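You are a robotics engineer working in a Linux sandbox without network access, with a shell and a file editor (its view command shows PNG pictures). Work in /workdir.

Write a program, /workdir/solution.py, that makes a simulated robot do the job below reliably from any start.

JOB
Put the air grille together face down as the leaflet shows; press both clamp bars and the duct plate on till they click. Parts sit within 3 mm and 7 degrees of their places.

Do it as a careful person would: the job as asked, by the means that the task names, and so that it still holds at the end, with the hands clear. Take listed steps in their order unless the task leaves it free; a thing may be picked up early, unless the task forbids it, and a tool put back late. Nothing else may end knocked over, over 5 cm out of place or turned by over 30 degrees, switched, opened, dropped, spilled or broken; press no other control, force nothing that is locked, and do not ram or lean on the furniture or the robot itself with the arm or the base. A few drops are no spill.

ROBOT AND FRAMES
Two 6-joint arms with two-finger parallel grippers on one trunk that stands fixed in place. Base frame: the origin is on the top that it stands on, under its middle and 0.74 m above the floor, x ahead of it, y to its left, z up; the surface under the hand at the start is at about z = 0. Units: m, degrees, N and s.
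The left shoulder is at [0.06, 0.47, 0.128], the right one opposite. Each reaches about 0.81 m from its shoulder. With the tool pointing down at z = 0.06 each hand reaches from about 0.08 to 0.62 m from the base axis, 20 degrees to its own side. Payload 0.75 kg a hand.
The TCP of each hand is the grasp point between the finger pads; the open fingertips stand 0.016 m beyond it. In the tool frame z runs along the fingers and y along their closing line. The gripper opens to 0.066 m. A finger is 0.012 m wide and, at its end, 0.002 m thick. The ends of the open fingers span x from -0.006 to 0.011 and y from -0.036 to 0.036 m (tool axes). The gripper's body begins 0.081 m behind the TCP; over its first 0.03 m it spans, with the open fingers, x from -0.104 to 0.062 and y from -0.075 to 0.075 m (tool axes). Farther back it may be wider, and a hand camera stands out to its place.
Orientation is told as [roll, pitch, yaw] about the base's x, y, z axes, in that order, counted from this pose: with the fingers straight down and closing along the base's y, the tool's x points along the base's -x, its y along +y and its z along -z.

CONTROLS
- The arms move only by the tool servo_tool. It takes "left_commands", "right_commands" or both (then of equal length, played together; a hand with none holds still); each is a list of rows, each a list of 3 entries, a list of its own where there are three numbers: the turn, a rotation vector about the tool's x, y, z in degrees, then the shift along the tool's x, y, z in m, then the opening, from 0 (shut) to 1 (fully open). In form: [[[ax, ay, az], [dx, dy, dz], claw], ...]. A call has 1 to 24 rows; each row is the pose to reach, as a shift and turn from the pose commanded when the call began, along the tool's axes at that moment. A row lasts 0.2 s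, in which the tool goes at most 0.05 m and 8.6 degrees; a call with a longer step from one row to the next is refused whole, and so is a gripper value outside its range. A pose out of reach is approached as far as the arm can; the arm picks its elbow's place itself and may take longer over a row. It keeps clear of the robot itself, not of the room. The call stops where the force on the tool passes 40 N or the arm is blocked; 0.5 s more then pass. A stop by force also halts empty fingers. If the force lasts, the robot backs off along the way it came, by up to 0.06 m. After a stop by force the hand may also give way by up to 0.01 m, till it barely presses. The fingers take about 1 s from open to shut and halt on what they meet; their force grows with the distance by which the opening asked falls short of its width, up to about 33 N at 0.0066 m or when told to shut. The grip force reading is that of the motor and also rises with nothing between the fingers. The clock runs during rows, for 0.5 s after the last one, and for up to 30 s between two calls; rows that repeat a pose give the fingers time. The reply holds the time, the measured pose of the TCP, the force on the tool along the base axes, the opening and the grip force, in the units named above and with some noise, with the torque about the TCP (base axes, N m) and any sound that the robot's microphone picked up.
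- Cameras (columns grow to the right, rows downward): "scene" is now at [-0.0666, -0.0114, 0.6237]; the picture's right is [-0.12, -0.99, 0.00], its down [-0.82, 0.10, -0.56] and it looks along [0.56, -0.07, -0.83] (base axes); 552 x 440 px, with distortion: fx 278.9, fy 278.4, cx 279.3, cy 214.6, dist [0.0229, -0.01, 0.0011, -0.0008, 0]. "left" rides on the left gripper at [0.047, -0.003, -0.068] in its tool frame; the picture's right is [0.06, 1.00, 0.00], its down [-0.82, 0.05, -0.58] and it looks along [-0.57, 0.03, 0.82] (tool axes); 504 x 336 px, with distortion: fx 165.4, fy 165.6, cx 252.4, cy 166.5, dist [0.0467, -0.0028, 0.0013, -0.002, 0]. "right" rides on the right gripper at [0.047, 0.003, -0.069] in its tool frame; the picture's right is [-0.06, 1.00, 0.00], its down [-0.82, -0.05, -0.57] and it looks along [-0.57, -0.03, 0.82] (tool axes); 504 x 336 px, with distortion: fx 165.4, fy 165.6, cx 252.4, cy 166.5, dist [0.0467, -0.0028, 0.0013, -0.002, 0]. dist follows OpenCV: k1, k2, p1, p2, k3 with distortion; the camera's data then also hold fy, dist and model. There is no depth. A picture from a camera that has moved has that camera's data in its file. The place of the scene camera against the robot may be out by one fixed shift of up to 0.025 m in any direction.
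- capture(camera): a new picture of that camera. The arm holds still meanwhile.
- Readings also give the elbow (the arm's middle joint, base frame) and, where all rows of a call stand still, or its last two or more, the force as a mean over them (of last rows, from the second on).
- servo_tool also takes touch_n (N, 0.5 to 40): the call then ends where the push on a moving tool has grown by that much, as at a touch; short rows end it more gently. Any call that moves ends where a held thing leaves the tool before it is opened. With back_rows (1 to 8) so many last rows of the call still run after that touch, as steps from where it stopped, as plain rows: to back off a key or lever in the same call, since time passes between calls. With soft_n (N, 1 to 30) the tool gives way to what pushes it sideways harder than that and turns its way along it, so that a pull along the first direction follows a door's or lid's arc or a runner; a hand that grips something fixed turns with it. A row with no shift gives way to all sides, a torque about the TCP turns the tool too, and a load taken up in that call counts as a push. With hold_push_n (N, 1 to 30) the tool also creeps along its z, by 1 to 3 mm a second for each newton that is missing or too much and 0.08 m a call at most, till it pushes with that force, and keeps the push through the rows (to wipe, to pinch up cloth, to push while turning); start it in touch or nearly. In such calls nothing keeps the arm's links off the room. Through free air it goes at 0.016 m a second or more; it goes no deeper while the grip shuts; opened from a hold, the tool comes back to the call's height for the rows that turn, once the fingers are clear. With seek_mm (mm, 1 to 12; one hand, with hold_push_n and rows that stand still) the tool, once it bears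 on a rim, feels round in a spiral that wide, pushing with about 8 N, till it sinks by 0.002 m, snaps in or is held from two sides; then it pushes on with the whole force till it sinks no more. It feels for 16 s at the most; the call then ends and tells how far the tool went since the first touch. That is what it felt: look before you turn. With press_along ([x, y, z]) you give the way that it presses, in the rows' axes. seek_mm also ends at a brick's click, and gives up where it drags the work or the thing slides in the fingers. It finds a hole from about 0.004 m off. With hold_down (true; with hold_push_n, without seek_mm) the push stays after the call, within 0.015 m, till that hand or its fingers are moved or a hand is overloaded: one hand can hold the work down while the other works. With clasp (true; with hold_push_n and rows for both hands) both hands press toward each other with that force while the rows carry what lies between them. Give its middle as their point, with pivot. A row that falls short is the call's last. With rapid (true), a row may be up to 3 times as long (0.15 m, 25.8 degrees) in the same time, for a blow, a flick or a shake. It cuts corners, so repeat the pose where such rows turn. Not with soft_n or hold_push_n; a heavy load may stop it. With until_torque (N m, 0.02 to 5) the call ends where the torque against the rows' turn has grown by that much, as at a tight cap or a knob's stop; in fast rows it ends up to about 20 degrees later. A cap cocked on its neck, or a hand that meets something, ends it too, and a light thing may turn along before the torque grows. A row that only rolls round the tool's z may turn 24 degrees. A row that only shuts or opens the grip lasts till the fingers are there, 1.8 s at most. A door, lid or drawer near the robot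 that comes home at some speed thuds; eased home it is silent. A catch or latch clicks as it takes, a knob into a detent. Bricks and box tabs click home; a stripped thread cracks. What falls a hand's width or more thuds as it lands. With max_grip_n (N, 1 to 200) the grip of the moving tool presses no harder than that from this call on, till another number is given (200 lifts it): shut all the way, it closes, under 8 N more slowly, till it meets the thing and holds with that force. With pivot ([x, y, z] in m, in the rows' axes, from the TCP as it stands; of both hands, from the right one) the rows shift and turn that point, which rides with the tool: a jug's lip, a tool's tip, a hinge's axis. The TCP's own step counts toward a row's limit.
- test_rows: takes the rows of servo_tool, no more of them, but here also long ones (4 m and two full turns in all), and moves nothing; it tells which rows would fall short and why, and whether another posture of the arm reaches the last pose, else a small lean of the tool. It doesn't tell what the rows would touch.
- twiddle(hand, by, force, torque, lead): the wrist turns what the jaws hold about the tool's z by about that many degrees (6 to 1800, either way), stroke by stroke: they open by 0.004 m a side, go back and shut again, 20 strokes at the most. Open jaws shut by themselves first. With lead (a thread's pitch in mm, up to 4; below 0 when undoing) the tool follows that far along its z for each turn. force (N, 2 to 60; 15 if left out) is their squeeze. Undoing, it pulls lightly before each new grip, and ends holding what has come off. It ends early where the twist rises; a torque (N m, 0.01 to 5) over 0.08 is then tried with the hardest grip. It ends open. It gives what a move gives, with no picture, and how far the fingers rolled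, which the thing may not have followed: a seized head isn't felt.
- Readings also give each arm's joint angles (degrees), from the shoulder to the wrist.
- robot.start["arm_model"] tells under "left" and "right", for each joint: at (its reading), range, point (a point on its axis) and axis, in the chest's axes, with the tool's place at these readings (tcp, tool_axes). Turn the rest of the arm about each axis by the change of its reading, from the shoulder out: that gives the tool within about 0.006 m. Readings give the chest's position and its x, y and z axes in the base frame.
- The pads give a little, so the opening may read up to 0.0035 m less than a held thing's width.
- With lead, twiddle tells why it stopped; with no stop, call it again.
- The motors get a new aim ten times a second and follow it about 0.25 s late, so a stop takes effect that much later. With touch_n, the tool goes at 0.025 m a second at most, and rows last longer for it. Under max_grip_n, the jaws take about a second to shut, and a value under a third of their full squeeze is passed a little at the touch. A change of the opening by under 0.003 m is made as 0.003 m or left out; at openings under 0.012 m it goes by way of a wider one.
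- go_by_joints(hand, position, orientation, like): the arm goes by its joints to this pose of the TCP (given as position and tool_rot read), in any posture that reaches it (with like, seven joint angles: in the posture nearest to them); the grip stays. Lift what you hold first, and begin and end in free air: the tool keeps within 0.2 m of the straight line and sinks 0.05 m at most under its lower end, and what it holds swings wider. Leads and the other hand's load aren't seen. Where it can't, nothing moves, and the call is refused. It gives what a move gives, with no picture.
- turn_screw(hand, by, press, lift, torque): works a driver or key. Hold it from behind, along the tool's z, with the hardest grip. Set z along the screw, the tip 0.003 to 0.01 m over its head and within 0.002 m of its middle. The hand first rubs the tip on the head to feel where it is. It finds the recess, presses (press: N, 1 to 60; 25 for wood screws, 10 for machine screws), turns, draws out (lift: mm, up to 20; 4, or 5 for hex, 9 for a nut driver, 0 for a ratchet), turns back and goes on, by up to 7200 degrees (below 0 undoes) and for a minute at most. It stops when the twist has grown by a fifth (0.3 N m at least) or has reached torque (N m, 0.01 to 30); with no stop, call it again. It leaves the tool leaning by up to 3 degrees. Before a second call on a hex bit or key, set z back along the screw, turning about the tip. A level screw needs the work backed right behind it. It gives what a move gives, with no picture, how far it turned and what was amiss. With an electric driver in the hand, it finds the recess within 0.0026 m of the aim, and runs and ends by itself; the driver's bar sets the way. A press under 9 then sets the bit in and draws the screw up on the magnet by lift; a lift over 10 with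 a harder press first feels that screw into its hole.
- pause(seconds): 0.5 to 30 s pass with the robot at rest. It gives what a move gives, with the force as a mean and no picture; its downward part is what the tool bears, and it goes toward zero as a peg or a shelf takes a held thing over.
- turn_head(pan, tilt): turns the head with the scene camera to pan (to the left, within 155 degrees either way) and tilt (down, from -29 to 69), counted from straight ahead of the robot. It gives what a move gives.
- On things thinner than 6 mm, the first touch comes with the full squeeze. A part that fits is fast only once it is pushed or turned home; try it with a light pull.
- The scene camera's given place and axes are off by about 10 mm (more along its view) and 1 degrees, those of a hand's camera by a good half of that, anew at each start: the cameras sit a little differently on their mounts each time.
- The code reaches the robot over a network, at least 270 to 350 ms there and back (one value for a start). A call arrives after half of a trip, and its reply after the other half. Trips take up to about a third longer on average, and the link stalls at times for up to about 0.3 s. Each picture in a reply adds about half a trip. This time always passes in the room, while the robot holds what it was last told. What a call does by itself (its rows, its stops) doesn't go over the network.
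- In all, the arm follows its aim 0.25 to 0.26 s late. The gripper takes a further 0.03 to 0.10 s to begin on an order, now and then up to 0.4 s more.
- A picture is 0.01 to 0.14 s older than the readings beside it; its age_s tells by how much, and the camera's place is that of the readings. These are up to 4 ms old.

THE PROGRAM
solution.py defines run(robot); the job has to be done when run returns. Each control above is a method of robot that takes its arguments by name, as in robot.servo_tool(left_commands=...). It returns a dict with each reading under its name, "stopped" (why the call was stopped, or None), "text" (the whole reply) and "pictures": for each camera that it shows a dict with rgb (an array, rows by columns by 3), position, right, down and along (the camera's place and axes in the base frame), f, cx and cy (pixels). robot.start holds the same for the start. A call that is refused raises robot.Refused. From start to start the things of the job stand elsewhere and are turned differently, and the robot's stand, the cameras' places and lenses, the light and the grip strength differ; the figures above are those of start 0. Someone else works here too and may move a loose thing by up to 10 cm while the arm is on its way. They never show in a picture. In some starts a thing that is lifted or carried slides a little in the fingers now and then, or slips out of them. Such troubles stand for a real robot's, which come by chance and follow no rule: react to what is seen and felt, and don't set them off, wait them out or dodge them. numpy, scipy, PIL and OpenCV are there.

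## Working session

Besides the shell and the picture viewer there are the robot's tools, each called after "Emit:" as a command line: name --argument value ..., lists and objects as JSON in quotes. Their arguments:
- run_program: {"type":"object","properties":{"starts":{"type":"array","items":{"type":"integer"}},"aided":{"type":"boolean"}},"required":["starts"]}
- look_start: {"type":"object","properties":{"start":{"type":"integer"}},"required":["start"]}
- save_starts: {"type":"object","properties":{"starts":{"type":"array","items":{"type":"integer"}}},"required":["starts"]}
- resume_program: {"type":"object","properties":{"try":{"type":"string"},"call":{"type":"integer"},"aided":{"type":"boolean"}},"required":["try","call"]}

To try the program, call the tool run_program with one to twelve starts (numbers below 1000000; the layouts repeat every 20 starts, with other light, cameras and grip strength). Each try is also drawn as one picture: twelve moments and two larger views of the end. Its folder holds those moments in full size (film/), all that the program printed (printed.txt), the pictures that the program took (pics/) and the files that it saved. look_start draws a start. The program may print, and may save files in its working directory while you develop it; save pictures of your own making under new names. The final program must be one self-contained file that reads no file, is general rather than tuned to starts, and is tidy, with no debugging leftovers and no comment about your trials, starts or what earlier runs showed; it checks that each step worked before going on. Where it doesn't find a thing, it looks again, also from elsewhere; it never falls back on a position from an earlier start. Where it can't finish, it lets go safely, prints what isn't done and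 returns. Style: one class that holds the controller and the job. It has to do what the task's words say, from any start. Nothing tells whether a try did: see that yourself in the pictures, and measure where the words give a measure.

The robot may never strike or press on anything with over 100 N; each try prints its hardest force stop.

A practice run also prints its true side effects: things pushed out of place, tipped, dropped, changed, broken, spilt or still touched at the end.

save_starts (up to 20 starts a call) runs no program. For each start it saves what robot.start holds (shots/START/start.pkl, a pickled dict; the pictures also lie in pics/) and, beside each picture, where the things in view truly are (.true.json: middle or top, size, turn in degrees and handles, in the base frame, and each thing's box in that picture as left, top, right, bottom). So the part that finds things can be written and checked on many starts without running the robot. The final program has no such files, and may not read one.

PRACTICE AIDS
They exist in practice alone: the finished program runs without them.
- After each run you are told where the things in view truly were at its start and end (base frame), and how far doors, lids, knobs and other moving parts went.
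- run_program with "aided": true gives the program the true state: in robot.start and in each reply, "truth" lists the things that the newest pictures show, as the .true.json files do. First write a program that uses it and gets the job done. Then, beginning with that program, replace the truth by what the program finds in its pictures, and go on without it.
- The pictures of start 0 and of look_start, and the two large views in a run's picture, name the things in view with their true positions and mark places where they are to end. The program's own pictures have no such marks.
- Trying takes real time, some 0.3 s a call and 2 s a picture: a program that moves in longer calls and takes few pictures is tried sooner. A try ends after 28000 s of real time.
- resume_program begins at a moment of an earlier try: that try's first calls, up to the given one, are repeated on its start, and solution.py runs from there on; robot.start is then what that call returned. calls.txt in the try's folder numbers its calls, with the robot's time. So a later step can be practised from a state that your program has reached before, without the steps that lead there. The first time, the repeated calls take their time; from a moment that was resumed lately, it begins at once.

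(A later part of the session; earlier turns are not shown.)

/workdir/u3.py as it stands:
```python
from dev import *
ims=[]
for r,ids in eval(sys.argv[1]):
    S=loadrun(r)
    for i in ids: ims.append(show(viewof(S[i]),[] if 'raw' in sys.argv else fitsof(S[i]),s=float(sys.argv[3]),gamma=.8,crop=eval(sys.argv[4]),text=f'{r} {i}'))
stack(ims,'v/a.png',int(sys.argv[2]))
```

Emit:
run_program --starts '[427,1064,1009,1091,1002,1006]' --aided true

```text
start 427: the program ran to its end; ended at 444 s after 209 calls; force stops 0; side effects: none; picture: runs/047_start427/film.png
truly, at the start (base frame, m): grille frame middle [0.312, 0.051, 0.022], turned -100.0 degrees; grille slat middle [0.225, 0.32, 0.019], turned -90.0 degrees; grille slat middle [0.253, 0.32, 0.019], turned -90.0 degrees; grille slat middle [0.281, 0.32, 0.019], turned -90.0 degrees; grille slat middle [0.309, 0.32, 0.019], turned -90.0 degrees; grille slat middle [0.337, 0.32, 0.019], turned -90.0 degrees; grille slat middle [0.365, 0.32, 0.019], turned -90.0 degrees; grille slat middle [0.393, 0.32, 0.019], turned -90.0 degrees; filter cassette middle [0.269, -0.188, 0.021], turned -100.0 degrees; draught shutter middle [0.571, 0.345, 0.026], turned 129.0 degrees; clamp bar middle [0.427, 0.32, 0.014], turned 0.0 degrees; clamp bar middle [0.459, 0.32, 0.014], turned 0.0 degrees; duct plate middle [0.495, -0.206, 0.032], turned -89.0 degrees; grille slat board middle [0.38, 0.32, 0.009], turned -90.0 degrees; grille filter board middle [0.399, -0.208, 0.005], turned -89.0 degrees; air grille leaflet middle [0.681, 0.042, 0.133], turned -89.0 degrees
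truly, at the end (base frame, m): grille frame middle [0.311, 0.053, 0.022], turned -100.0 degrees; grille slat middle [0.252, 0.064, 0.014], turned -100.0 degrees; grille slat middle [0.271, 0.059, 0.014], turned -100.0 degrees; grille slat middle [0.291, 0.057, 0.014], turned -100.0 degrees; grille slat middle [0.309, 0.316, 0.019], turned -90.0 degrees; grille slat middle [0.337, 0.32, 0.019], turned -90.0 degrees; grille slat middle [0.365, 0.32, 0.019], turned -90.0 degrees; grille slat middle [0.393, 0.32, 0.019], turned -90.0 degrees; filter cassette middle [0.269, -0.188, 0.021], turned -100.0 degrees; draught shutter middle [0.572, 0.345, 0.026], turned 129.0 degrees; clamp bar middle [0.427, 0.32, 0.014], turned 0.0 degrees; clamp bar middle [0.459, 0.32, 0.014], turned 0.0 degrees; duct plate middle [0.495, -0.206, 0.032], turned -89.0 degrees; grille slat board middle [0.38, 0.32, 0.009], turned -90.0 degrees; grille filter board middle [0.399, -0.208, 0.005], turned -89.0 degrees
the slat catches on the rim
the slat catches on the rim
Not fitted: slat, slat, slat, slat, clamp bar, clamp bar, filter casse

start 1064: the program ran to its end; ended at 967 s after 432 calls; force stops 0; side effects: none; picture: runs/047_start1064/film.png
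truly, at the start (base frame, m): grille frame middle [0.292, -0.018, 0.022], turned -83.0 degrees; grille slat middle [0.166, 0.238, 0.019], turned -89.0 degrees; grille slat middle [0.194, 0.239, 0.019], turned -89.0 degrees; grille slat middle [0.222, 0.239, 0.019], turned -89.0 degrees; grille slat middle [0.25, 0.239, 0.019], turned -89.0 degrees; grille slat middle [0.278, 0.24, 0.019], turned -89.0 degrees; grille slat middle [0.306, 0.24, 0.019], turned -89.0 degrees; grille slat middle [0.334, 0.24, 0.019], turned -89.0 degrees; filter cassette middle [0.198, -0.26, 0.021], turned -23.0 degrees; draught shutter middle [0.481, 0.264, 0.028], turned -170.0 degrees; clamp bar middle [0.368, 0.241, 0.014], turned 1.0 degrees; clamp bar middle [0.4, 0.241, 0.014], turned 1.0 degrees; duct plate middle [0.435, -0.275, 0.032], turned -90.0 degrees; grille slat board middle [0.321, 0.24, 0.009], turned -89.0 degrees; air grille leaflet middle [0.626, -0.03, 0.133], turned -90.0 degrees; grille filter board middle [0.34, -0.275, 0.005], turned -90.0 degrees
truly, at the end (base frame, m): grille frame middle [0.296, -0.026, 0.022], turned -83.0 degrees; draught shutter middle [0.296, -0.025, 0.079], turned 99.0 degrees; duct plate middle [0.296, -0.026, 0.059], turned -83.0 degrees; grille filter board middle [0.34, -0.275, 0.005], turned -90.0 degrees; grille slat board middle [0.321, 0.24, 0.009], turned -89.0 degrees
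the clamp bar is not where it was
The grille is assembled.

start 1009: the program ran to its end; ended at 558 s after 261 calls; force stops 0; side effects: none; picture: runs/047_start1009/film.png
truly, at the start (base frame, m): grille frame middle [0.217, 0.023, 0.022], turned -91.0 degrees; grille slat middle [0.113, 0.258, 0.019], turned -85.0 degrees; grille slat middle [0.141, 0.261, 0.019], turned -85.0 degrees; grille slat middle [0.169, 0.263, 0.019], turned -85.0 degrees; grille slat middle [0.197, 0.265, 0.019], turned -85.0 degrees; grille slat middle [0.225, 0.268, 0.019], turned -85.0 degrees; grille slat middle [0.253, 0.27, 0.019], turned -85.0 degrees; grille slat middle [0.281, 0.272, 0.019], turned -85.0 degrees; filter cassette middle [0.14, -0.187, 0.021], turned 171.0 degrees; draught shutter middle [0.429, 0.351, 0.028], turned -89.0 degrees; clamp bar middle [0.315, 0.275, 0.014], turned 5.0 degrees; clamp bar middle [0.422, 0.2, 0.014], turned 161.0 degrees; duct plate middle [0.356, -0.321, 0.032], turned -96.0 degrees; grille slat board middle [0.268, 0.271, 0.009], turned -85.0 degrees; grille filter board middle [0.29, -0.225, 0.005], turned -90.0 degrees; air grille leaflet middle [0.576, 0.02, 0.133], turned -90.0 degrees
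truly, at the end (base frame, m): grille frame middle [0.217, 0.021, 0.022], turned -92.0 degrees; grille slat middle [0.157, 0.023, 0.014], turned -92.0 degrees; grille slat middle [0.177, 0.022, 0.014], turned -92.0 degrees; grille slat middle [0.197, 0.022, 0.014], turned -92.0 degrees; grille slat middle [0.217, 0.021, 0.014], turned -92.0 degrees; grille slat middle [0.237, 0.021, 0.014], turned -92.0 degrees; grille slat middle [0.254, 0.258, 0.019], turned -85.0 degrees; grille slat middle [0.281, 0.272, 0.019], turned -85.0 degrees; filter cassette middle [0.14, -0.187, 0.021], turned 171.0 degrees; draught shutter middle [0.429, 0.351, 0.028], turned -89.0 degrees; clamp bar middle [0.315, 0.275, 0.014], turned 5.0 degrees; clamp bar middle [0.422, 0.2, 0.014], turned 161.0 degrees; duct plate middle [0.356, -0.321, 0.032], turned -96.0 degrees; grille slat board middle [0.268, 0.271, 0.009], turned -85.0 degrees; grille filter board middle [0.29, -0.225, 0.005], turned -90.0 degrees
the slat catches on the rim
the slat catches on the rim
Not fitted: slat, slat, clamp bar, clamp bar, filter cassette, duct pl

start 1091: the program ran to its end; ended at 1044 s after 444 calls; force stops 0; side effects: none; picture: runs/047_start1091/film.png
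truly, at the start (base frame, m): grille frame middle [0.33, 0.011, 0.022], turned -92.0 degrees; grille slat middle [0.22, 0.27, 0.019], turned -90.0 degrees; grille slat middle [0.248, 0.27, 0.019], turned -90.0 degrees; grille slat middle [0.276, 0.27, 0.019], turned -90.0 degrees; grille slat middle [0.304, 0.269, 0.019], turned -90.0 degrees; grille slat middle [0.332, 0.269, 0.019], turned -90.0 degrees; grille slat middle [0.36, 0.269, 0.019], turned -90.0 degrees; grille slat middle [0.388, 0.269, 0.019], turned -90.0 degrees; filter cassette middle [0.222, -0.303, 0.021], turned -97.0 degrees; draught shutter middle [0.564, 0.34, 0.026], turned -174.0 degrees; clamp bar middle [0.422, 0.269, 0.014], turned 0.0 degrees; clamp bar middle [0.454, 0.269, 0.014], turned 0.0 degrees; duct plate middle [0.487, -0.274, 0.032], turned -90.0 degrees; grille slat board middle [0.375, 0.269, 0.009], turned -90.0 degrees; grille filter board middle [0.392, -0.274, 0.005], turned -90.0 degrees; air grille leaflet middle [0.679, -0.03, 0.133], turned -90.0 degrees
truly, at the end (base frame, m): grille frame middle [0.329, 0.016, 0.022], turned -92.0 degrees; grille slat middle [0.389, 0.013, 0.014], turned -93.0 degrees; grille slat middle [0.369, 0.014, 0.014], turned -93.0 degrees; grille slat middle [0.349, 0.015, 0.014], turned -93.0 degrees; grille slat middle [0.329, 0.016, 0.014], turned -92.0 degrees; grille slat middle [0.309, 0.016, 0.014], turned -93.0 degrees; grille slat middle [0.29, 0.018, 0.014], turned -92.0 degrees; grille slat middle [0.27, 0.019, 0.014], turned -92.0 degrees; filter cassette middle [0.222, -0.303, 0.021], turned -97.0 degrees; draught shutter middle [0.564, 0.34, 0.026], turned -174.0 degrees; clamp bar middle [0.421, 0.269, 0.014],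 turned 0.0 degrees; clamp bar middle [0.453, 0.269, 0.014], turned 0.0 degrees; duct plate middle [0.487, -0.274, 0.032], turned -90.0 degrees; grille slat board middle [0.374, 0.269, 0.009], turned -90.0 degrees; grille filter board middle [0.392, -0.274, 0.005], turned -90.0 degrees
no clamp bar is to be found
the clamp bar is not where it was
Not fitted: clamp bar, clamp bar, filter cassette, duct plate, draught

start 1002: the program ran to its end; ended at 804 s after 377 calls; force stops 0; side effects: none; picture: runs/047_start1002/film.png
truly, at the start (base frame, m): grille frame middle [0.29, 0.009, 0.022], turned -78.0 degrees; grille slat middle [0.168, 0.27, 0.019], turned -86.0 degrees; grille slat middle [0.196, 0.272, 0.019], turned -86.0 degrees; grille slat middle [0.224, 0.274, 0.019], turned -86.0 degrees; grille slat middle [0.252, 0.276, 0.019], turned -86.0 degrees; grille slat middle [0.28, 0.277, 0.019], turned -86.0 degrees; grille slat middle [0.308, 0.279, 0.019], turned -86.0 degrees; grille slat middle [0.336, 0.281, 0.019], turned -86.0 degrees; filter cassette middle [0.247, -0.25, 0.021], turned -89.0 degrees; draught shutter middle [0.46, 0.288, 0.028], turned -86.0 degrees; clamp bar middle [0.37, 0.283, 0.014], turned 4.0 degrees; clamp bar middle [0.402, 0.285, 0.014], turned 4.0 degrees; duct plate middle [0.442, -0.247, 0.032], turned -89.0 degrees; grille filter board middle [0.347, -0.249, 0.005], turned -89.0 degrees; air grille leaflet middle [0.628, 0.002, 0.133], turned -89.0 degrees; grille slat board middle [0.323, 0.28, 0.009], turned -86.0 degrees
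truly, at the end (base frame, m): grille frame middle [0.293, 0.007, 0.022], turned -78.0 degrees; draught shutter middle [0.293, 0.006, 0.079], turned -78.0 degrees; duct plate middle [0.293, 0.007, 0.059], turned -78.0 degrees; grille slat board middle [0.323, 0.28, 0.009], turned -86.0 degrees; grille filter board middle [0.347, -0.249, 0.005], turned -89.0 degrees
The grille is assembled.

start 1006: the program ran to its end; ended at 1016 s after 392 calls; force stops 0; side effects: none; picture: runs/047_start1006/film.png
truly, at the start (base frame, m): grille frame middle [0.38, -0.033, 0.022], turned -170.0 degrees; grille slat middle [0.22, 0.218, 0.019], turned -88.0 degrees; grille slat middle [0.248, 0.219, 0.019], turned -88.0 degrees; grille slat middle [0.276, 0.22, 0.019], turned -88.0 degrees; grille slat middle [0.304, 0.221, 0.019], turned -88.0 degrees; grille slat middle [0.332, 0.221, 0.019], turned -88.0 degrees; grille slat middle [0.36, 0.222, 0.019], turned -88.0 degrees; grille slat middle [0.388, 0.223, 0.019], turned -88.0 degrees; filter cassette middle [0.227, -0.291, 0.021], turned 175.0 degrees; draught shutter middle [0.56, 0.296, 0.027], turned 132.0 degrees; clamp bar middle [0.422, 0.224, 0.014], turned 2.0 degrees; clamp bar middle [0.454, 0.225, 0.014], turned 2.0 degrees; duct plate middle [0.485, -0.275, 0.032], turned -90.0 degrees; grille slat board middle [0.375, 0.223, 0.009], turned -88.0 degrees; grille filter board middle [0.39, -0.275, 0.005], turned -90.0 degrees; air grille leaflet middle [0.676, -0.03, 0.133], turned -90.0 degrees
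truly, at the end (base frame, m): grille frame middle [0.371, -0.034, 0.022], turned 168.0 degrees; grille slat middle [0.358, -0.093, 0.014], turned -12.0 degrees; grille slat middle [0.362, -0.073, 0.014], turned -12.0 degrees; grille slat middle [0.366, -0.054, 0.014], turned -11.0 degrees; grille slat middle [0.37, -0.034, 0.014], turned -12.0 degrees; grille slat middle [0.375, -0.014, 0.014], turned -12.0 degrees; grille slat middle [0.379, 0.005, 0.014], turned -12.0 degrees; grille slat middle [0.384, 0.024, 0.014], turned -11.0 degrees; filter cassette middle [0.227, -0.291, 0.021], turned 175.0 degrees; draught shutter middle [0.561, 0.296, 0.027], turned 132.0 degrees; clamp bar middle [0.322, -0.024, 0.029], turned -12.0 degrees; clamp bar middle [0.454, 0.225, 0.014], turned 2.0 degrees; duct plate middle [0.485, -0.275, 0.032], turned -90.0 degrees; grille filter board middle [0.39, -0.275, 0.005], turned -90.0 degrees; grille slat board middle [0.375, 0.223, 0.009], turned -88.0 degrees
the clamp bar is not where it was
no clamp bar is to be found
Not fitted: clamp bar, filter cassette, duct plate, draught shutter
```

```bash
cd /workdir && cp solution_v9_prod.py solution.py; for s in 427 1009 1091 1006 1064; do echo "== $s"; grep -E "GAINS|search (SLAT|BAR) (12|6|20|120) |TROUBLE|HUNT|tints clamp" runs/047_start$s/dev.txt | awk '/tints/{if(!seen)next} /search SLAT/{seen=1} {print}' | sed 's/  */ /g' | cut -c1-90 | awk '/search SLAT (12|6) /{printf "%s:%s(x%s z%s) ", $3,$5,$7=="["?$8:$7,$7=="["?$10:$9; next} /tints/{printf "t%s ", substr($0,17); next} {print ""; printf "%s ", $0}' | cut -c1-520 | head -24; echo; done
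```

```text
== 427

GAINS {} 250 12:0.72(x[-2.3 z0.) 6:0.70(x[-1.3 z0.) 12:0.68(x0.7 z-0.) 6:0.60(x0.1 z-0.) 12:0.72(x[-4.2 z-0.) 6:0.60(x2.4 z-0.) 12:0.64(x[-4. z0.) 6:0.53(x1.3 z-0.) 
TROUBLE the slat catches on the rim 
TROUBLE the slat catches on the rim 
TROUBLE Not fitted: slat, slat, slat, slat, clamp bar, clamp bar, filter cassette, duct pl 

== 1009

GAINS {'left': np.float64(1.4244186046511629)} 245 12:0.83(x[-2. z-0.) 6:0.85(x[0.7 z0.) 12:0.85(x[-1.1 z-0.) 6:0.82(x[-0.6 z-0.) 12:0.86(x[-1.1 z-0.) 6:0.80(x4.8 z0.) 12:0.90(x0.3 z-1.5) 6:0.81(x[-0.5 z0.) 12:0.85(x[-0.7 z-0.) 6:0.86(x0.2 z-0.) 12:0.86(x[-0.5 z0.) 6:0.84(x[-0.2 z-0.) 
TROUBLE the slat catches on the rim 
TROUBLE the slat catches on the rim 
TROUBLE Not fitted: slat, slat, clamp bar, clamp bar, filter cassette, duct plate, draught 

== 1091

GAINS {'left': np.float64(2.099236641221374)} 275 12:0.80(x[-2.4 z-0.) 6:0.65(x0.2 z-0.) 12:0.75(x[-2.1 z-0.) 6:0.69(x4.9 z0.) 12:0.73(x2.6 z0.) 6:0.68(x[-0.4 z0.) 12:0.68(x2.7 z0.) 6:0.69(x[-3.7 z-0.) 12:0.76(x[-0.8 z0.) 6:0.64(x4.8 z0.) 12:0.66(x[-0.7 z-0.) 6:0.62(x5.2 z0.) 12:0.71(x[-0.3 z-0.) 6:0.66(x5.2 z0.) t [0.32] t [0.86] 
 search BAR 20 sc 0.28 d [-5.4 25.5 -8. 0. 0. 6.1] [] 0.2s t [0.79, 0.69, 1.78] t [0.83, 0.71, 1.75] t [1.08, 0.87, 1.79] t [0.57, 0.43, 1.74] t [0.75, 0.62, 1.78] t [0.66, 0.61, 1.18] t [0.52, 0.31, 1.79] t [0.52, 0.29, 1.78] 
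 search BAR 120 sc 0.45 d [ 2.9 5.7 12.1 1.1 0. 1.4] [0.44, 0.35] 7.9s 
>> HUNT True BAR [442.2 275.7 17.1] yaw 91 tilt 1 truth [453. 269. 14.] yaw 0.0 tilt 0 t [0.38] t [0.37] 
 search BAR 20 [] 0.2s t [0.9, 0.86, 1.77] t [0.78, 0.82, 1.7] t [0.64, 0.63, 1.81] t [0.27, 0.0, 1.33] t [0.3, 0.01, 1.79] t [1.0, 0.83, 1.79] t [0.87, 0.68, 1.78] t [0.77, 0.81, 1.51] 
 search BAR 120 sc 0.46 d [-5.6 -0.3 11. 2.1 2.1 -1.1] [0.36, 0.34] 10.4s 
>> HUNT True BAR [442.6 270.3 16. ] yaw 90 tilt 3 truth [453. 269. 14.] yaw 0.0 tilt 0 t [0.16] t [0.39] 
 search BAR 20 [] 0.3s t [0.39] t [0.69] 
 search BAR 20 sc 0.28 d [-4.8 -5.6 -8. -0. -0. 6.8] [] 0.3s t [0.82, 0.84, 1.82] t [1.09, 1.11, 1.85] t [0.46, 0.69, 1.65] t [1.23, 0.85, 1.51] t [0.0, 0.19, 0.55] t [0.21, 0.49, 0.53] t [0.0, 0.37, 0.3] t [0.68, 1.09, 1.8] 
 search BAR 120 sc 0.49 d [ -4.4 -22.8 11.1 1.3 0.8 1.7] [0.43, 0.36] 10.5s 
>> HUNT True BAR [442. 269.3 16.1] yaw 91 tilt 2 truth [453. 269. 14.] yaw 0.0 tilt 0 t [0.33] t [0.32] 
 search BAR 20 [] 0.3s t [0.83, 0.79, 1.79] t [0.79, 0.84, 1.79] t [0.12, 0.09, 1.71] t [0.0, 0.07, 0.55] t [0.72, 0.69, 1.77] t [0.28, 0.48, 1.77] t [0.87, 1.16, 1.72] t [0.25, 0.64, 1.55] 
 search BAR 120 sc 0.40 d [ 1.3 -1.1 10.5 0.5 1.9 -0.8] [0.34, 0.34] 10.4s 
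>> HUNT False BAR [442. 269.3 16.1] yaw 91 tilt 2 truth [453. 269. 14.] yaw 0.0 tilt 0 t [0.55] t [0.6] t [0.55] t [0.52] t [0.57] t [0.32] t [0.57] t [0.58] t [0.26] t [0.52] t [0.55] t [0.48] t [0.92, 0.71, 1.81] t [0.81, 0.68, 1.8] t [0.8, 0.67, 1.75] t [0.7, 0.64, 1.77] t [0.95, 0.77, 1.81] t [0.84, 1.0, 1.81] t [0.5, 0.74, 1.69] t [0.37, 0.69, 1.65] 
 search BAR 120 sc 0.47 d [ 2.3 5.2 11.4 1.5 0. 1.4] [0.36, 0.34] 9.8s 
>> HUNT True BAR [442.5 275.2 16.4] yaw 91 tilt 1 truth [453. 269. 14.] yaw 0.0 tilt 0 t [0.35] t [0.31] 
 search BAR 20 [] 0.2s t [0.83, 0.87, 1.78] t [0.08, 0.06, 1.82] t [0.78, 0.66, 1.62] t [0.0, 0.11, 0.52] t [0.89, 0.8, 1.79] t [0.92, 0.79, 1.68] t [0.89, 0.79, 1.79] t [0.25, 0.6, 1.57] 
 search BAR 120 sc 0.42 d [-8.4 -0.4 10.9 0.4 -0.6 0.5] [0.41, 0.36] 10.8s 
>> HUNT True BAR [443. 266.7 15.9] yaw 92 tilt 1 truth [453. 269. 14.] yaw 0.0 tilt 0 t [0.25] t [0.31] 
 search BAR 20 [] 0.2s t [0.78, 0.74, 1.78] t [0.92, 0.75, 1.78] t [0.75, 0.72, 1.81] t [0.76, 0.63, 1.69] t [0.18, 0.0, 1.83] t [0.17, 0.0, 1.19] t [0.0, 0.01, 0.57] t [0.32, 0.5, 1.68] 
 search BAR 120 sc 0.48 d [ 2. 0.8 12.3 0.6 -0.1 -0.4] [0.45, 0.38] 10.6s 
>> HUNT True BAR [442.1 268.8 17.3] yaw 91 tilt 1 truth [453. 269. 14.] yaw 0.0 tilt 0 t [0.22] t [0.25] 
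 search BAR 20 [] 0.3s t [0.95, 0.95, 1.78] t [1.17, 0.95, 1.78] t [0.92, 0.8, 1.71] t [1.06, 0.84, 1.71] t [0.5, 0.21, 0.53] t [0.0, 0.06, 0.56] t [0.88, 1.09, 1.57] t [0.47, 0.72, 1.68] 

== 1006

GAINS {'left': np.float64(1.967741935483871)} 305 12:0.79(x[-2.2 z-0.) 6:0.72(x0. z0.) 12:0.72(x[-1.3 z0.) 6:0.70(x[-0. z0.) 12:0.79(x[-0.7 z0.) 6:0.76(x[-0.3 z0.) 12:0.77(x[-4.2 z-0.) 6:0.76(x0.9 z-0.) 12:0.79(x[-0.1 z0.) 6:0.81(x[-0.3 z0.) 12:0.70(x0. z-0.) 6:0.68(x0.1 z-0.) 12:0.73(x0.7 z-0.) 6:0.70(x[-2.6 z0.) t [0.44] t [0.42] 
 search BAR 20 sc 0.57 d [ 9.5 9.9 -8. 0. -0. -0.8] [] 0.3s t [0.81, 0.94, 1.71] t [0.09, 0.39, 1.68] t [0.73, 0.99, 1.64] t [0.73, 1.08, 1.66] t [0.09, 0.15, 1.71] t [0.0, 0.6, 0.58] t [0.28, 0.61, 1.45] t [0.27, 0.61, 1.62] 
 search BAR 120 sc 0.45 d [ 4.9 2.2 8.2 -0.3 -0.4 -0.3] [0.4, 0.36] 11.1s 
>> HUNT True BAR [447.1 223.8 13.2] yaw -89 tilt 0 truth [454. 225. 14.] yaw 2.0 tilt 0 t [0.37] t [0.35] 
 search BAR 20 [] 0.2s t [0.76, 0.79, 1.71] t [0.79, 0.76, 1.62] t [0.36, 0.18, 0.11] t [0.36, 0.18, 1.18] t [0.37, 0.02, 1.69] t [0.28, 0.2, 1.13] t [0.37, 0.57, 0.31] t [0.81, 1.0, 1.5] 
 search BAR 120 sc 0.47 d [-0.4 -0.8 9.1 -2.3 -0. 0.1] [0.35, 0.34] 10.7s 
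>> HUNT True BAR [446.5 224.1 14.1] yaw -89 tilt 2 truth [454. 225. 14.] yaw 2.0 tilt 0 t [0.49] t [0.48] 
 search BAR 20 sc 0.56 d [ 2.3 -23. -0. -0. 0. 0.1] [0.53] 0.2s t [0.39] t [0.39] t [0.45] t [0.42] 
 search BAR 6 sc 0.40 d [-1.9 -0.9 0. -0. 0. -1. ] [] 0.3s t [0.55] t [0.55] t [0.55] t [0.55] t [-0.09] t [-0.09] 
 search BAR 20 [] 0.2s t [0.89, 0.9, 1.6] t [0.9, 0.9, 1.6] t [0.9, 0.9, 1.6] t [0.93, 1.06, 1.38] t [0.94, 1.03, 1.58] t [0.94, 1.02, 1.54] t [0.81, 0.91, 1.41] t [0.03, 0.41, 0.64] 
 search BAR 120 sc 0.51 d [ 7.2 31.9 7.3 0.8 -0.8 0.1] [0.4, 0.39] 7.4s 
>> HUNT True BAR [447.5 222.1 12.3] yaw -89 tilt 1 truth [454. 225. 14.] yaw 2.0 tilt 0 t [0.29] t [0.31] 
 search BAR 20 [] 0.3s t [0.75, 0.81, 1.49] t [0.71, 0.85, 1.65] t [0.74, 0.86, 1.42] t [0.49, 0.11, 1.65] t [0.92, 0.96, 1.58] t [0.51, 0.42, 1.65] t [0.42, 0.12, 1.15] t [0.85, 0.8, 1.43] 
 search BAR 120 sc 0.48 d [-1.4 -1. 9.2 -0.9 -0. 0.4] [0.44, 0.43] 10.9s 
>> HUNT True BAR [446.7 223.4 14.2] yaw -89 tilt 1 truth [454. 225. 14.] yaw 2.0 tilt 0 t [0.37] t [0.35] 
 search BAR 20 [] 0.3s t [0.53] t [0.53] t [0.54] t [0.52] t [0.52] t [0.19] t [0.23] t [0.18] t [0.26] t [-0.04] t [0.03] t [0.27] t [0.83, 0.79, 1.63] t [0.83, 0.79, 1.63] t [0.76, 0.81, 1.43] t [0.7, 0.92, 1.65] t [0.79, 0.86, 1.69] t [0.81, 0.76, 1.67] t [0.84, 0.92, 1.43] t [0.83, 0.68, 1.61] 
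 search BAR 120 sc 0.48 d [ 6. -0.3 8.9 -0.1 -0.8 -1.1] [0.4, 0.36] 10.1s 
>> HUNT True BAR [446.5 223.4 13.9] yaw -89 tilt 1 truth [454. 225. 14.] yaw 2.0 tilt 0 t [0.41] t [0.42] 
 search BAR 20 sc 0.43 d [-6.7 8.3 0. 0. -0. -0.5] [] 0.3s t [0.2] t [0.2] t [0.2] t [0.21] t [0.21] 
 search BAR 6 [] 0.5s 
TROUBLE the clamp bar is not where it was t [0.67, 0.73, 1.53] t [0.63, 0.75, 1.57] t [0.65, 0.75, 1.6] t [0.63, 0.65, 1.63] t [0.71, 0.71, 1.62] t [0.16, 0.24, 0.13] t [0.46, 0.98, 1.56] t [0.64, 1.02, 1.46] 
 search BAR 120 sc 0.49 d [ 6. -8.6 9.1 -4.1 -0.2 0.7] [0.4, 0.38] 9.8s 
>> HUNT True BAR [446.5 224.1 14.1] yaw -89 tilt 4 truth [454. 225. 14.] yaw 2.0 tilt 0 t [0.31] t [0.32] 

== 1064

GAINS {'left': np.float64(1.4527027027027026)} 215 12:0.84(x0.3 z-0.) 6:0.82(x0.2 z-0.4) 12:0.82(x0. z0.) 6:0.66(x[-0. z0.) 12:0.81(x[-0.7 z-0.) 6:0.78(x0.4 z0.3) 12:0.79(x0.1 z0.) 6:0.68(x[-0.8 z0.) 12:0.79(x[-0.5 z0.) 6:0.69(x0. z0.) 12:0.76(x[-0.7 z0.) 6:0.78(x0.2 z1.2) 12:0.80(x[-0.5 z0.) 6:0.71(x0.1 z0.) t [0.58] t [0.58] 
 search BAR 20 sc 0.63 d [-2.9 -9.3 -0. -0. 0. 2.2] [0.45] 0.3s t [0.62] t [0.62] t [0.62] t [0.64] 
 search BAR 6 sc 0.68 d [-0.7 -0.3 0. 0. -0. -0.2] [] 0.3s t [0.19] t [0.19] t [0.19] t [0.19] t [0.61, 0.61, 0.78] t [0.61, 0.61, 0.78] t [0.61, 0.61, 0.78] t [0.61, 0.61, 0.78] t [0.47] t [0.46] 
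 search BAR 20 sc 0.61 d [-5.7 3.6 -0. 0. 0. 0.3] [0.48] 0.2s t [0.37] t [0.37] t [0.35] t [0.34] 
 search BAR 6 [] 0.2s 
TROUBLE the clamp bar is not where it was t [0.54, 0.52, 0.19] t [0.53, 0.59, 0.18] t [0.02, 0.49, 0.39] t [0.44, 0.66, 0.23] t [0.49, 0.26, 0.24] t [0.36, 0.31, 0.2] t [0.55, 0.56, 0.5] t [0.44, 0.31, 0.2] 
 search BAR 120 sc 0.54 d [-1.1 0.7 10.7 1.2 1.6 0.3] [0.38, 0.35] 9.2s 
>> HUNT True BAR [369.8 244.2 15.7] yaw -88 tilt 2 truth [368. 241. 14.] yaw 1.0 tilt 0 t [0.6] t [0.55] 
 search BAR 20 sc 0.68 d [-0.7 -0.1 -0. 0. -0. 0.3] [0.43] 0.3s t [0.42] t [0.42] t [0.43] t [0.42] 
 search BAR 6 sc 0.66 d [-0.4 -0.1 0. 0. -0. -0.1] [] 0.3s t [-0.06] t [-0.06] t [-0.06] t [-0.06] t [0.78, 0.75, 0.69] t [0.78, 0.75, 0.69] t [0.78, 0.75, 0.69] t [0.78, 0.75, 0.69] 
TROUBLE The grille is assembled. 
```

```bash
cd /workdir && for s in 427 1009; do echo "== $s"; n=$(grep -n "catches" runs/047_start$s/dev.txt | head -1 | cut -d: -f1); sed -n "$((n-75)),$((n))p" runs/047_start$s/dev.txt | grep -E "look|held d|MEASURE" | awk '/look/{printf "%s ", $2} /held/{printf "%s ", $0} /MEASURE/{sub(/F \[.*/,""); print}' | sed 's/  */ /g'; done
```

```text
== 427
26 held d [ 2.5 -0. 0. 0. -0. -0. ] MEASURE [-8.5 -0.2 59.4 0.3 -0.5 0.1] truth [-8.6 -0.2 59. ] yaw 0 tilt 1 
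27 held d [-0.1 0. 0.3 0. 0.5 -0. ] MEASURE [ 0.4 1. 42.9 0.4 0.4 -0.1] truth [ 0.3 1.4 42. ] yaw 0 tilt 1 
28 held d [-0. 0. 0.2 0. 0.2 -0. ] MEASURE [ 0.4 0.1 43.8 -0.1 0.2 0.2] truth [ 0.5 0.4 43. ] yaw 0 tilt 1 
29 held d [ 0. 0. -0. 0. -0. -0.] MEASURE [ 0.2 1.2 31.6 0.2 -0. -0.2] truth [ 0.3 1.4 31. ] yaw 0 tilt 2 
30 held d [ 0. 0. -0. 0. -0. -0.] MEASURE [ 0.5 -0.3 1.8 -0.1 -0.3 -0.1] truth [0.5 0.4 1. ] yaw 0 tilt 1 
31 32 33 34 held d [ 3.1 0. 0.4 0. 0.8 -0. ] MEASURE [-8.8 2.2 57.4 0.5 0.3 -0.1] truth [-8.6 2.6 57. ] yaw 0 tilt 1 
35 held d [-0.6 0. 2.2 0. 3.5 -0. ] MEASURE [-0.7 -0.5 46. -0.2 3.7 -0.1] truth [-0. 0. 43.] yaw 0 tilt 1 
36 held d [-1.1 0. 4.3 0. 7. -0. ] MEASURE [-0.7 -0.9 37. 0.3 6.8 0. ] truth [ 1.2 -0.8 30. ] yaw 0 tilt 5 
37 held d [ 3. 0. -6.9 0. -11.8 -0. ] MEASURE [ 3.4 -0.5 35.7 -0.4 -12.2 0.2] truth [ 3.1 -0.5 36. ] yaw 0 tilt 12 
38 held d [-0.3 0. 1.1 -0. 1.7 -0. ] MEASURE [-0.7 -0.4 45.2 0.2 2.2 -0.3] truth [ 2. 0.3 44. ] yaw 0 tilt 0 
39 held d [ 0.9 0. -2.6 0. -4.2 -0. ] MEASURE [ 1.5 -1.7 34. 0. -4.2 -0.2] truth [ 3.3 -1.4 34. ] yaw 0 tilt 4 
40 held d [-0.1 0. 0.3 -0. 0.5 -0. ] MEASURE [-0.1 0.5 45.2 -0.3 0.6 0.2] truth [ 0.8 1.2 45. ] yaw 0 tilt 0 
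41 held d [-0.8 0. 2.9 0. 4.7 -0. ] MEASURE [-0. 0.9 34.7 0.5 4.2 -0.1] truth [ 0.8 1.2 31. ] yaw 0 tilt 1 
42 held d [ 0.9 -0. -2.4 -0. -4. -0. ] MEASURE [ 0.9 -0.3 41.5 -0.3 -4. 0.2] truth [ 2. 0.3 41. ] yaw 1 tilt 5 
43 held d [-0.6 -0. 2. 0. 3.2 -0. ] MEASURE [ 0.1 0.8 44.9 0.2 3.1 -0. ] truth [ 1.8 1.3 42. ] yaw 0 tilt 2 
44 held d [ 0.9 0. -2.4 0. -4. -0. ] MEASURE [ 1.9 -1.6 33.5 -0.1 -4.1 0.2] truth [ 3.3 -1.4 33. ] yaw 1 tilt 5 
== 1009
41 held d [ 0. 0. 0. -0. -0. 0.] MEASURE [ 8.3 0.9 57.6 -0.3 0.5 -0. ] truth [ 8.6 1.2 57. ] yaw 0 tilt 1 
42 held d [ 0. 0. 0. 0. -0. 0.] MEASURE [ 0.7 -0.1 45.3 0.1 -0.4 -0. ] truth [ 0.7 0. 45. ] yaw 0 tilt 0 
43 held d [-0. 0. -0.2 0. 0.3 -0. ] MEASURE [-1.3 -0.7 30.9 -0.2 0.7 -0.3] truth [-0.3 -0. 30. ] yaw 0 tilt 1 
44 held d [-0. 0. 0. -0. 0. -0.] MEASURE [-0.8 -0.1 0.8 0. 0.1 -0.2] truth [0.7 0. 0. ] yaw 0 tilt 1 
45 46 47 48 held d [ 0.8 0. 0. 0. -0. -0. ] MEASURE [10.9 1.8 59.2 -0.2 0.6 -0.1] truth [11.3 2.2 59. ] yaw 0 tilt 1 
49 held d [0. 0. 0. 0. 0. 0.] MEASURE [ 0.7 -0.1 42.9 -0.1 0.1 -0.3] truth [ 1.3 0. 43. ] yaw 0 tilt 1 
50 held d [-2.7 0. -6.5 0. 11. -0. ] MEASURE [-2.7 -0. 25.2 -0.1 11.1 -0. ] truth [ 0.3 0. 32. ] yaw 0 tilt 1 
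51 held d [ 1.5 0. 7.2 0. -11.5 -0. ] MEASURE [ 2. -0.5 50.4 0.2 -11.1 -0.2] truth [ 2.3 0. 50. ] yaw 0 tilt 10 
52 held d [ 1.6 0. 8.3 0. -13.2 -0. ] MEASURE [ -0.2 -0.7 51. -0.3 -13. -0.2] truth [ 0.3 0. 42. ] yaw 0 tilt 2 
53 held d [-3.4 0. -7.6 -0. 13. 0. ] MEASURE [-3.6 1.2 25.3 -0.1 13.5 0.1] truth [ 1.3 2. 24. ] yaw 0 tilt 15 
54 held d [ 1.5 0. 14.7 -0. -23.2 0. ] MEASURE [ 0.8 0.1 57.8 0.2 -23.6 0.2] truth [ 4.3 0.1 42. ] yaw 0 tilt 1 
55 held d [ -5.8 0. -11.2 0. 19.7 -0. ] MEASURE [-5.1 -0.3 25. -0.2 19.7 0.2] truth [ 2.3 -1. 23. ] yaw 0 tilt 20 
56 held d [ 0. 0. 0. 0. -0. -0.] MEASURE [-2.6 0.4 43.4 0.2 -0.1 0.4] truth [ 3.6 0.2 43. ] yaw 0 tilt 1 
57 held d [ 1.4 -0. 15.2 0. -24. 0. ] MEASURE [ 1.3 0.3 58.4 -0.1 -23.8 -0. ] truth [ 5.6 0.2 43. ] yaw 0 tilt 1 
58 held d [-0. 0. -0. 0. 0. -0.] MEASURE [-0.7 -0. 44.3 -0.4 0.2 0.1] truth [ 5.6 0.2 42. ] yaw 0 tilt 1 
59 held d [ 1. 0. 3.9 0. -6.2 0. ] MEASURE [ 1.1 1.2 36.2 -0. -6.5 0. ] truth [ 6.6 1.3 34. ] yaw 0 tilt 5 
```

```bash
cd /workdir && cat w6.py; python u3.py "[('047_start1009',[43,49,50,52]),('047_start427',[34,35,36,41])]" 8 3 "(220,10,300,270)" raw
```

```text
from dev import *
ims=[];r=sys.argv[1];S=loadrun(r)
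for i in eval(sys.argv[2]):
    s=S[i];v=viewof(s);k=4
    im=show(v,[],s=k,gamma=.8);d=ImageDraw.Draw(im)
    f=[f for f in s['fits'] if f[0]!='FRAME']
    if f:
      K=globals()[f[-1][0]]
      for T,c in ((f[-1][3],(0,255,255)),(f[-1][1],(255,0,0))):
        for p in (project(v,apply(T,[(x,0,z) for x in (-79,79) for z in (0,K.top)]))+.5)*k: d.line([p[0]+8,p[1],p[0]+22,p[1]],fill=c) if c[0] else d.line([p[0]-8,p[1],p[0]-22,p[1]],fill=c)
    im=im.crop([c*k for c in (222,20,282,290)]);ImageDraw.Draw(im).text((2,2),f'{r} {i}',fill=(255,255,0));ims.append(im)
stack(ims,'v/a.png',len(ims))
```

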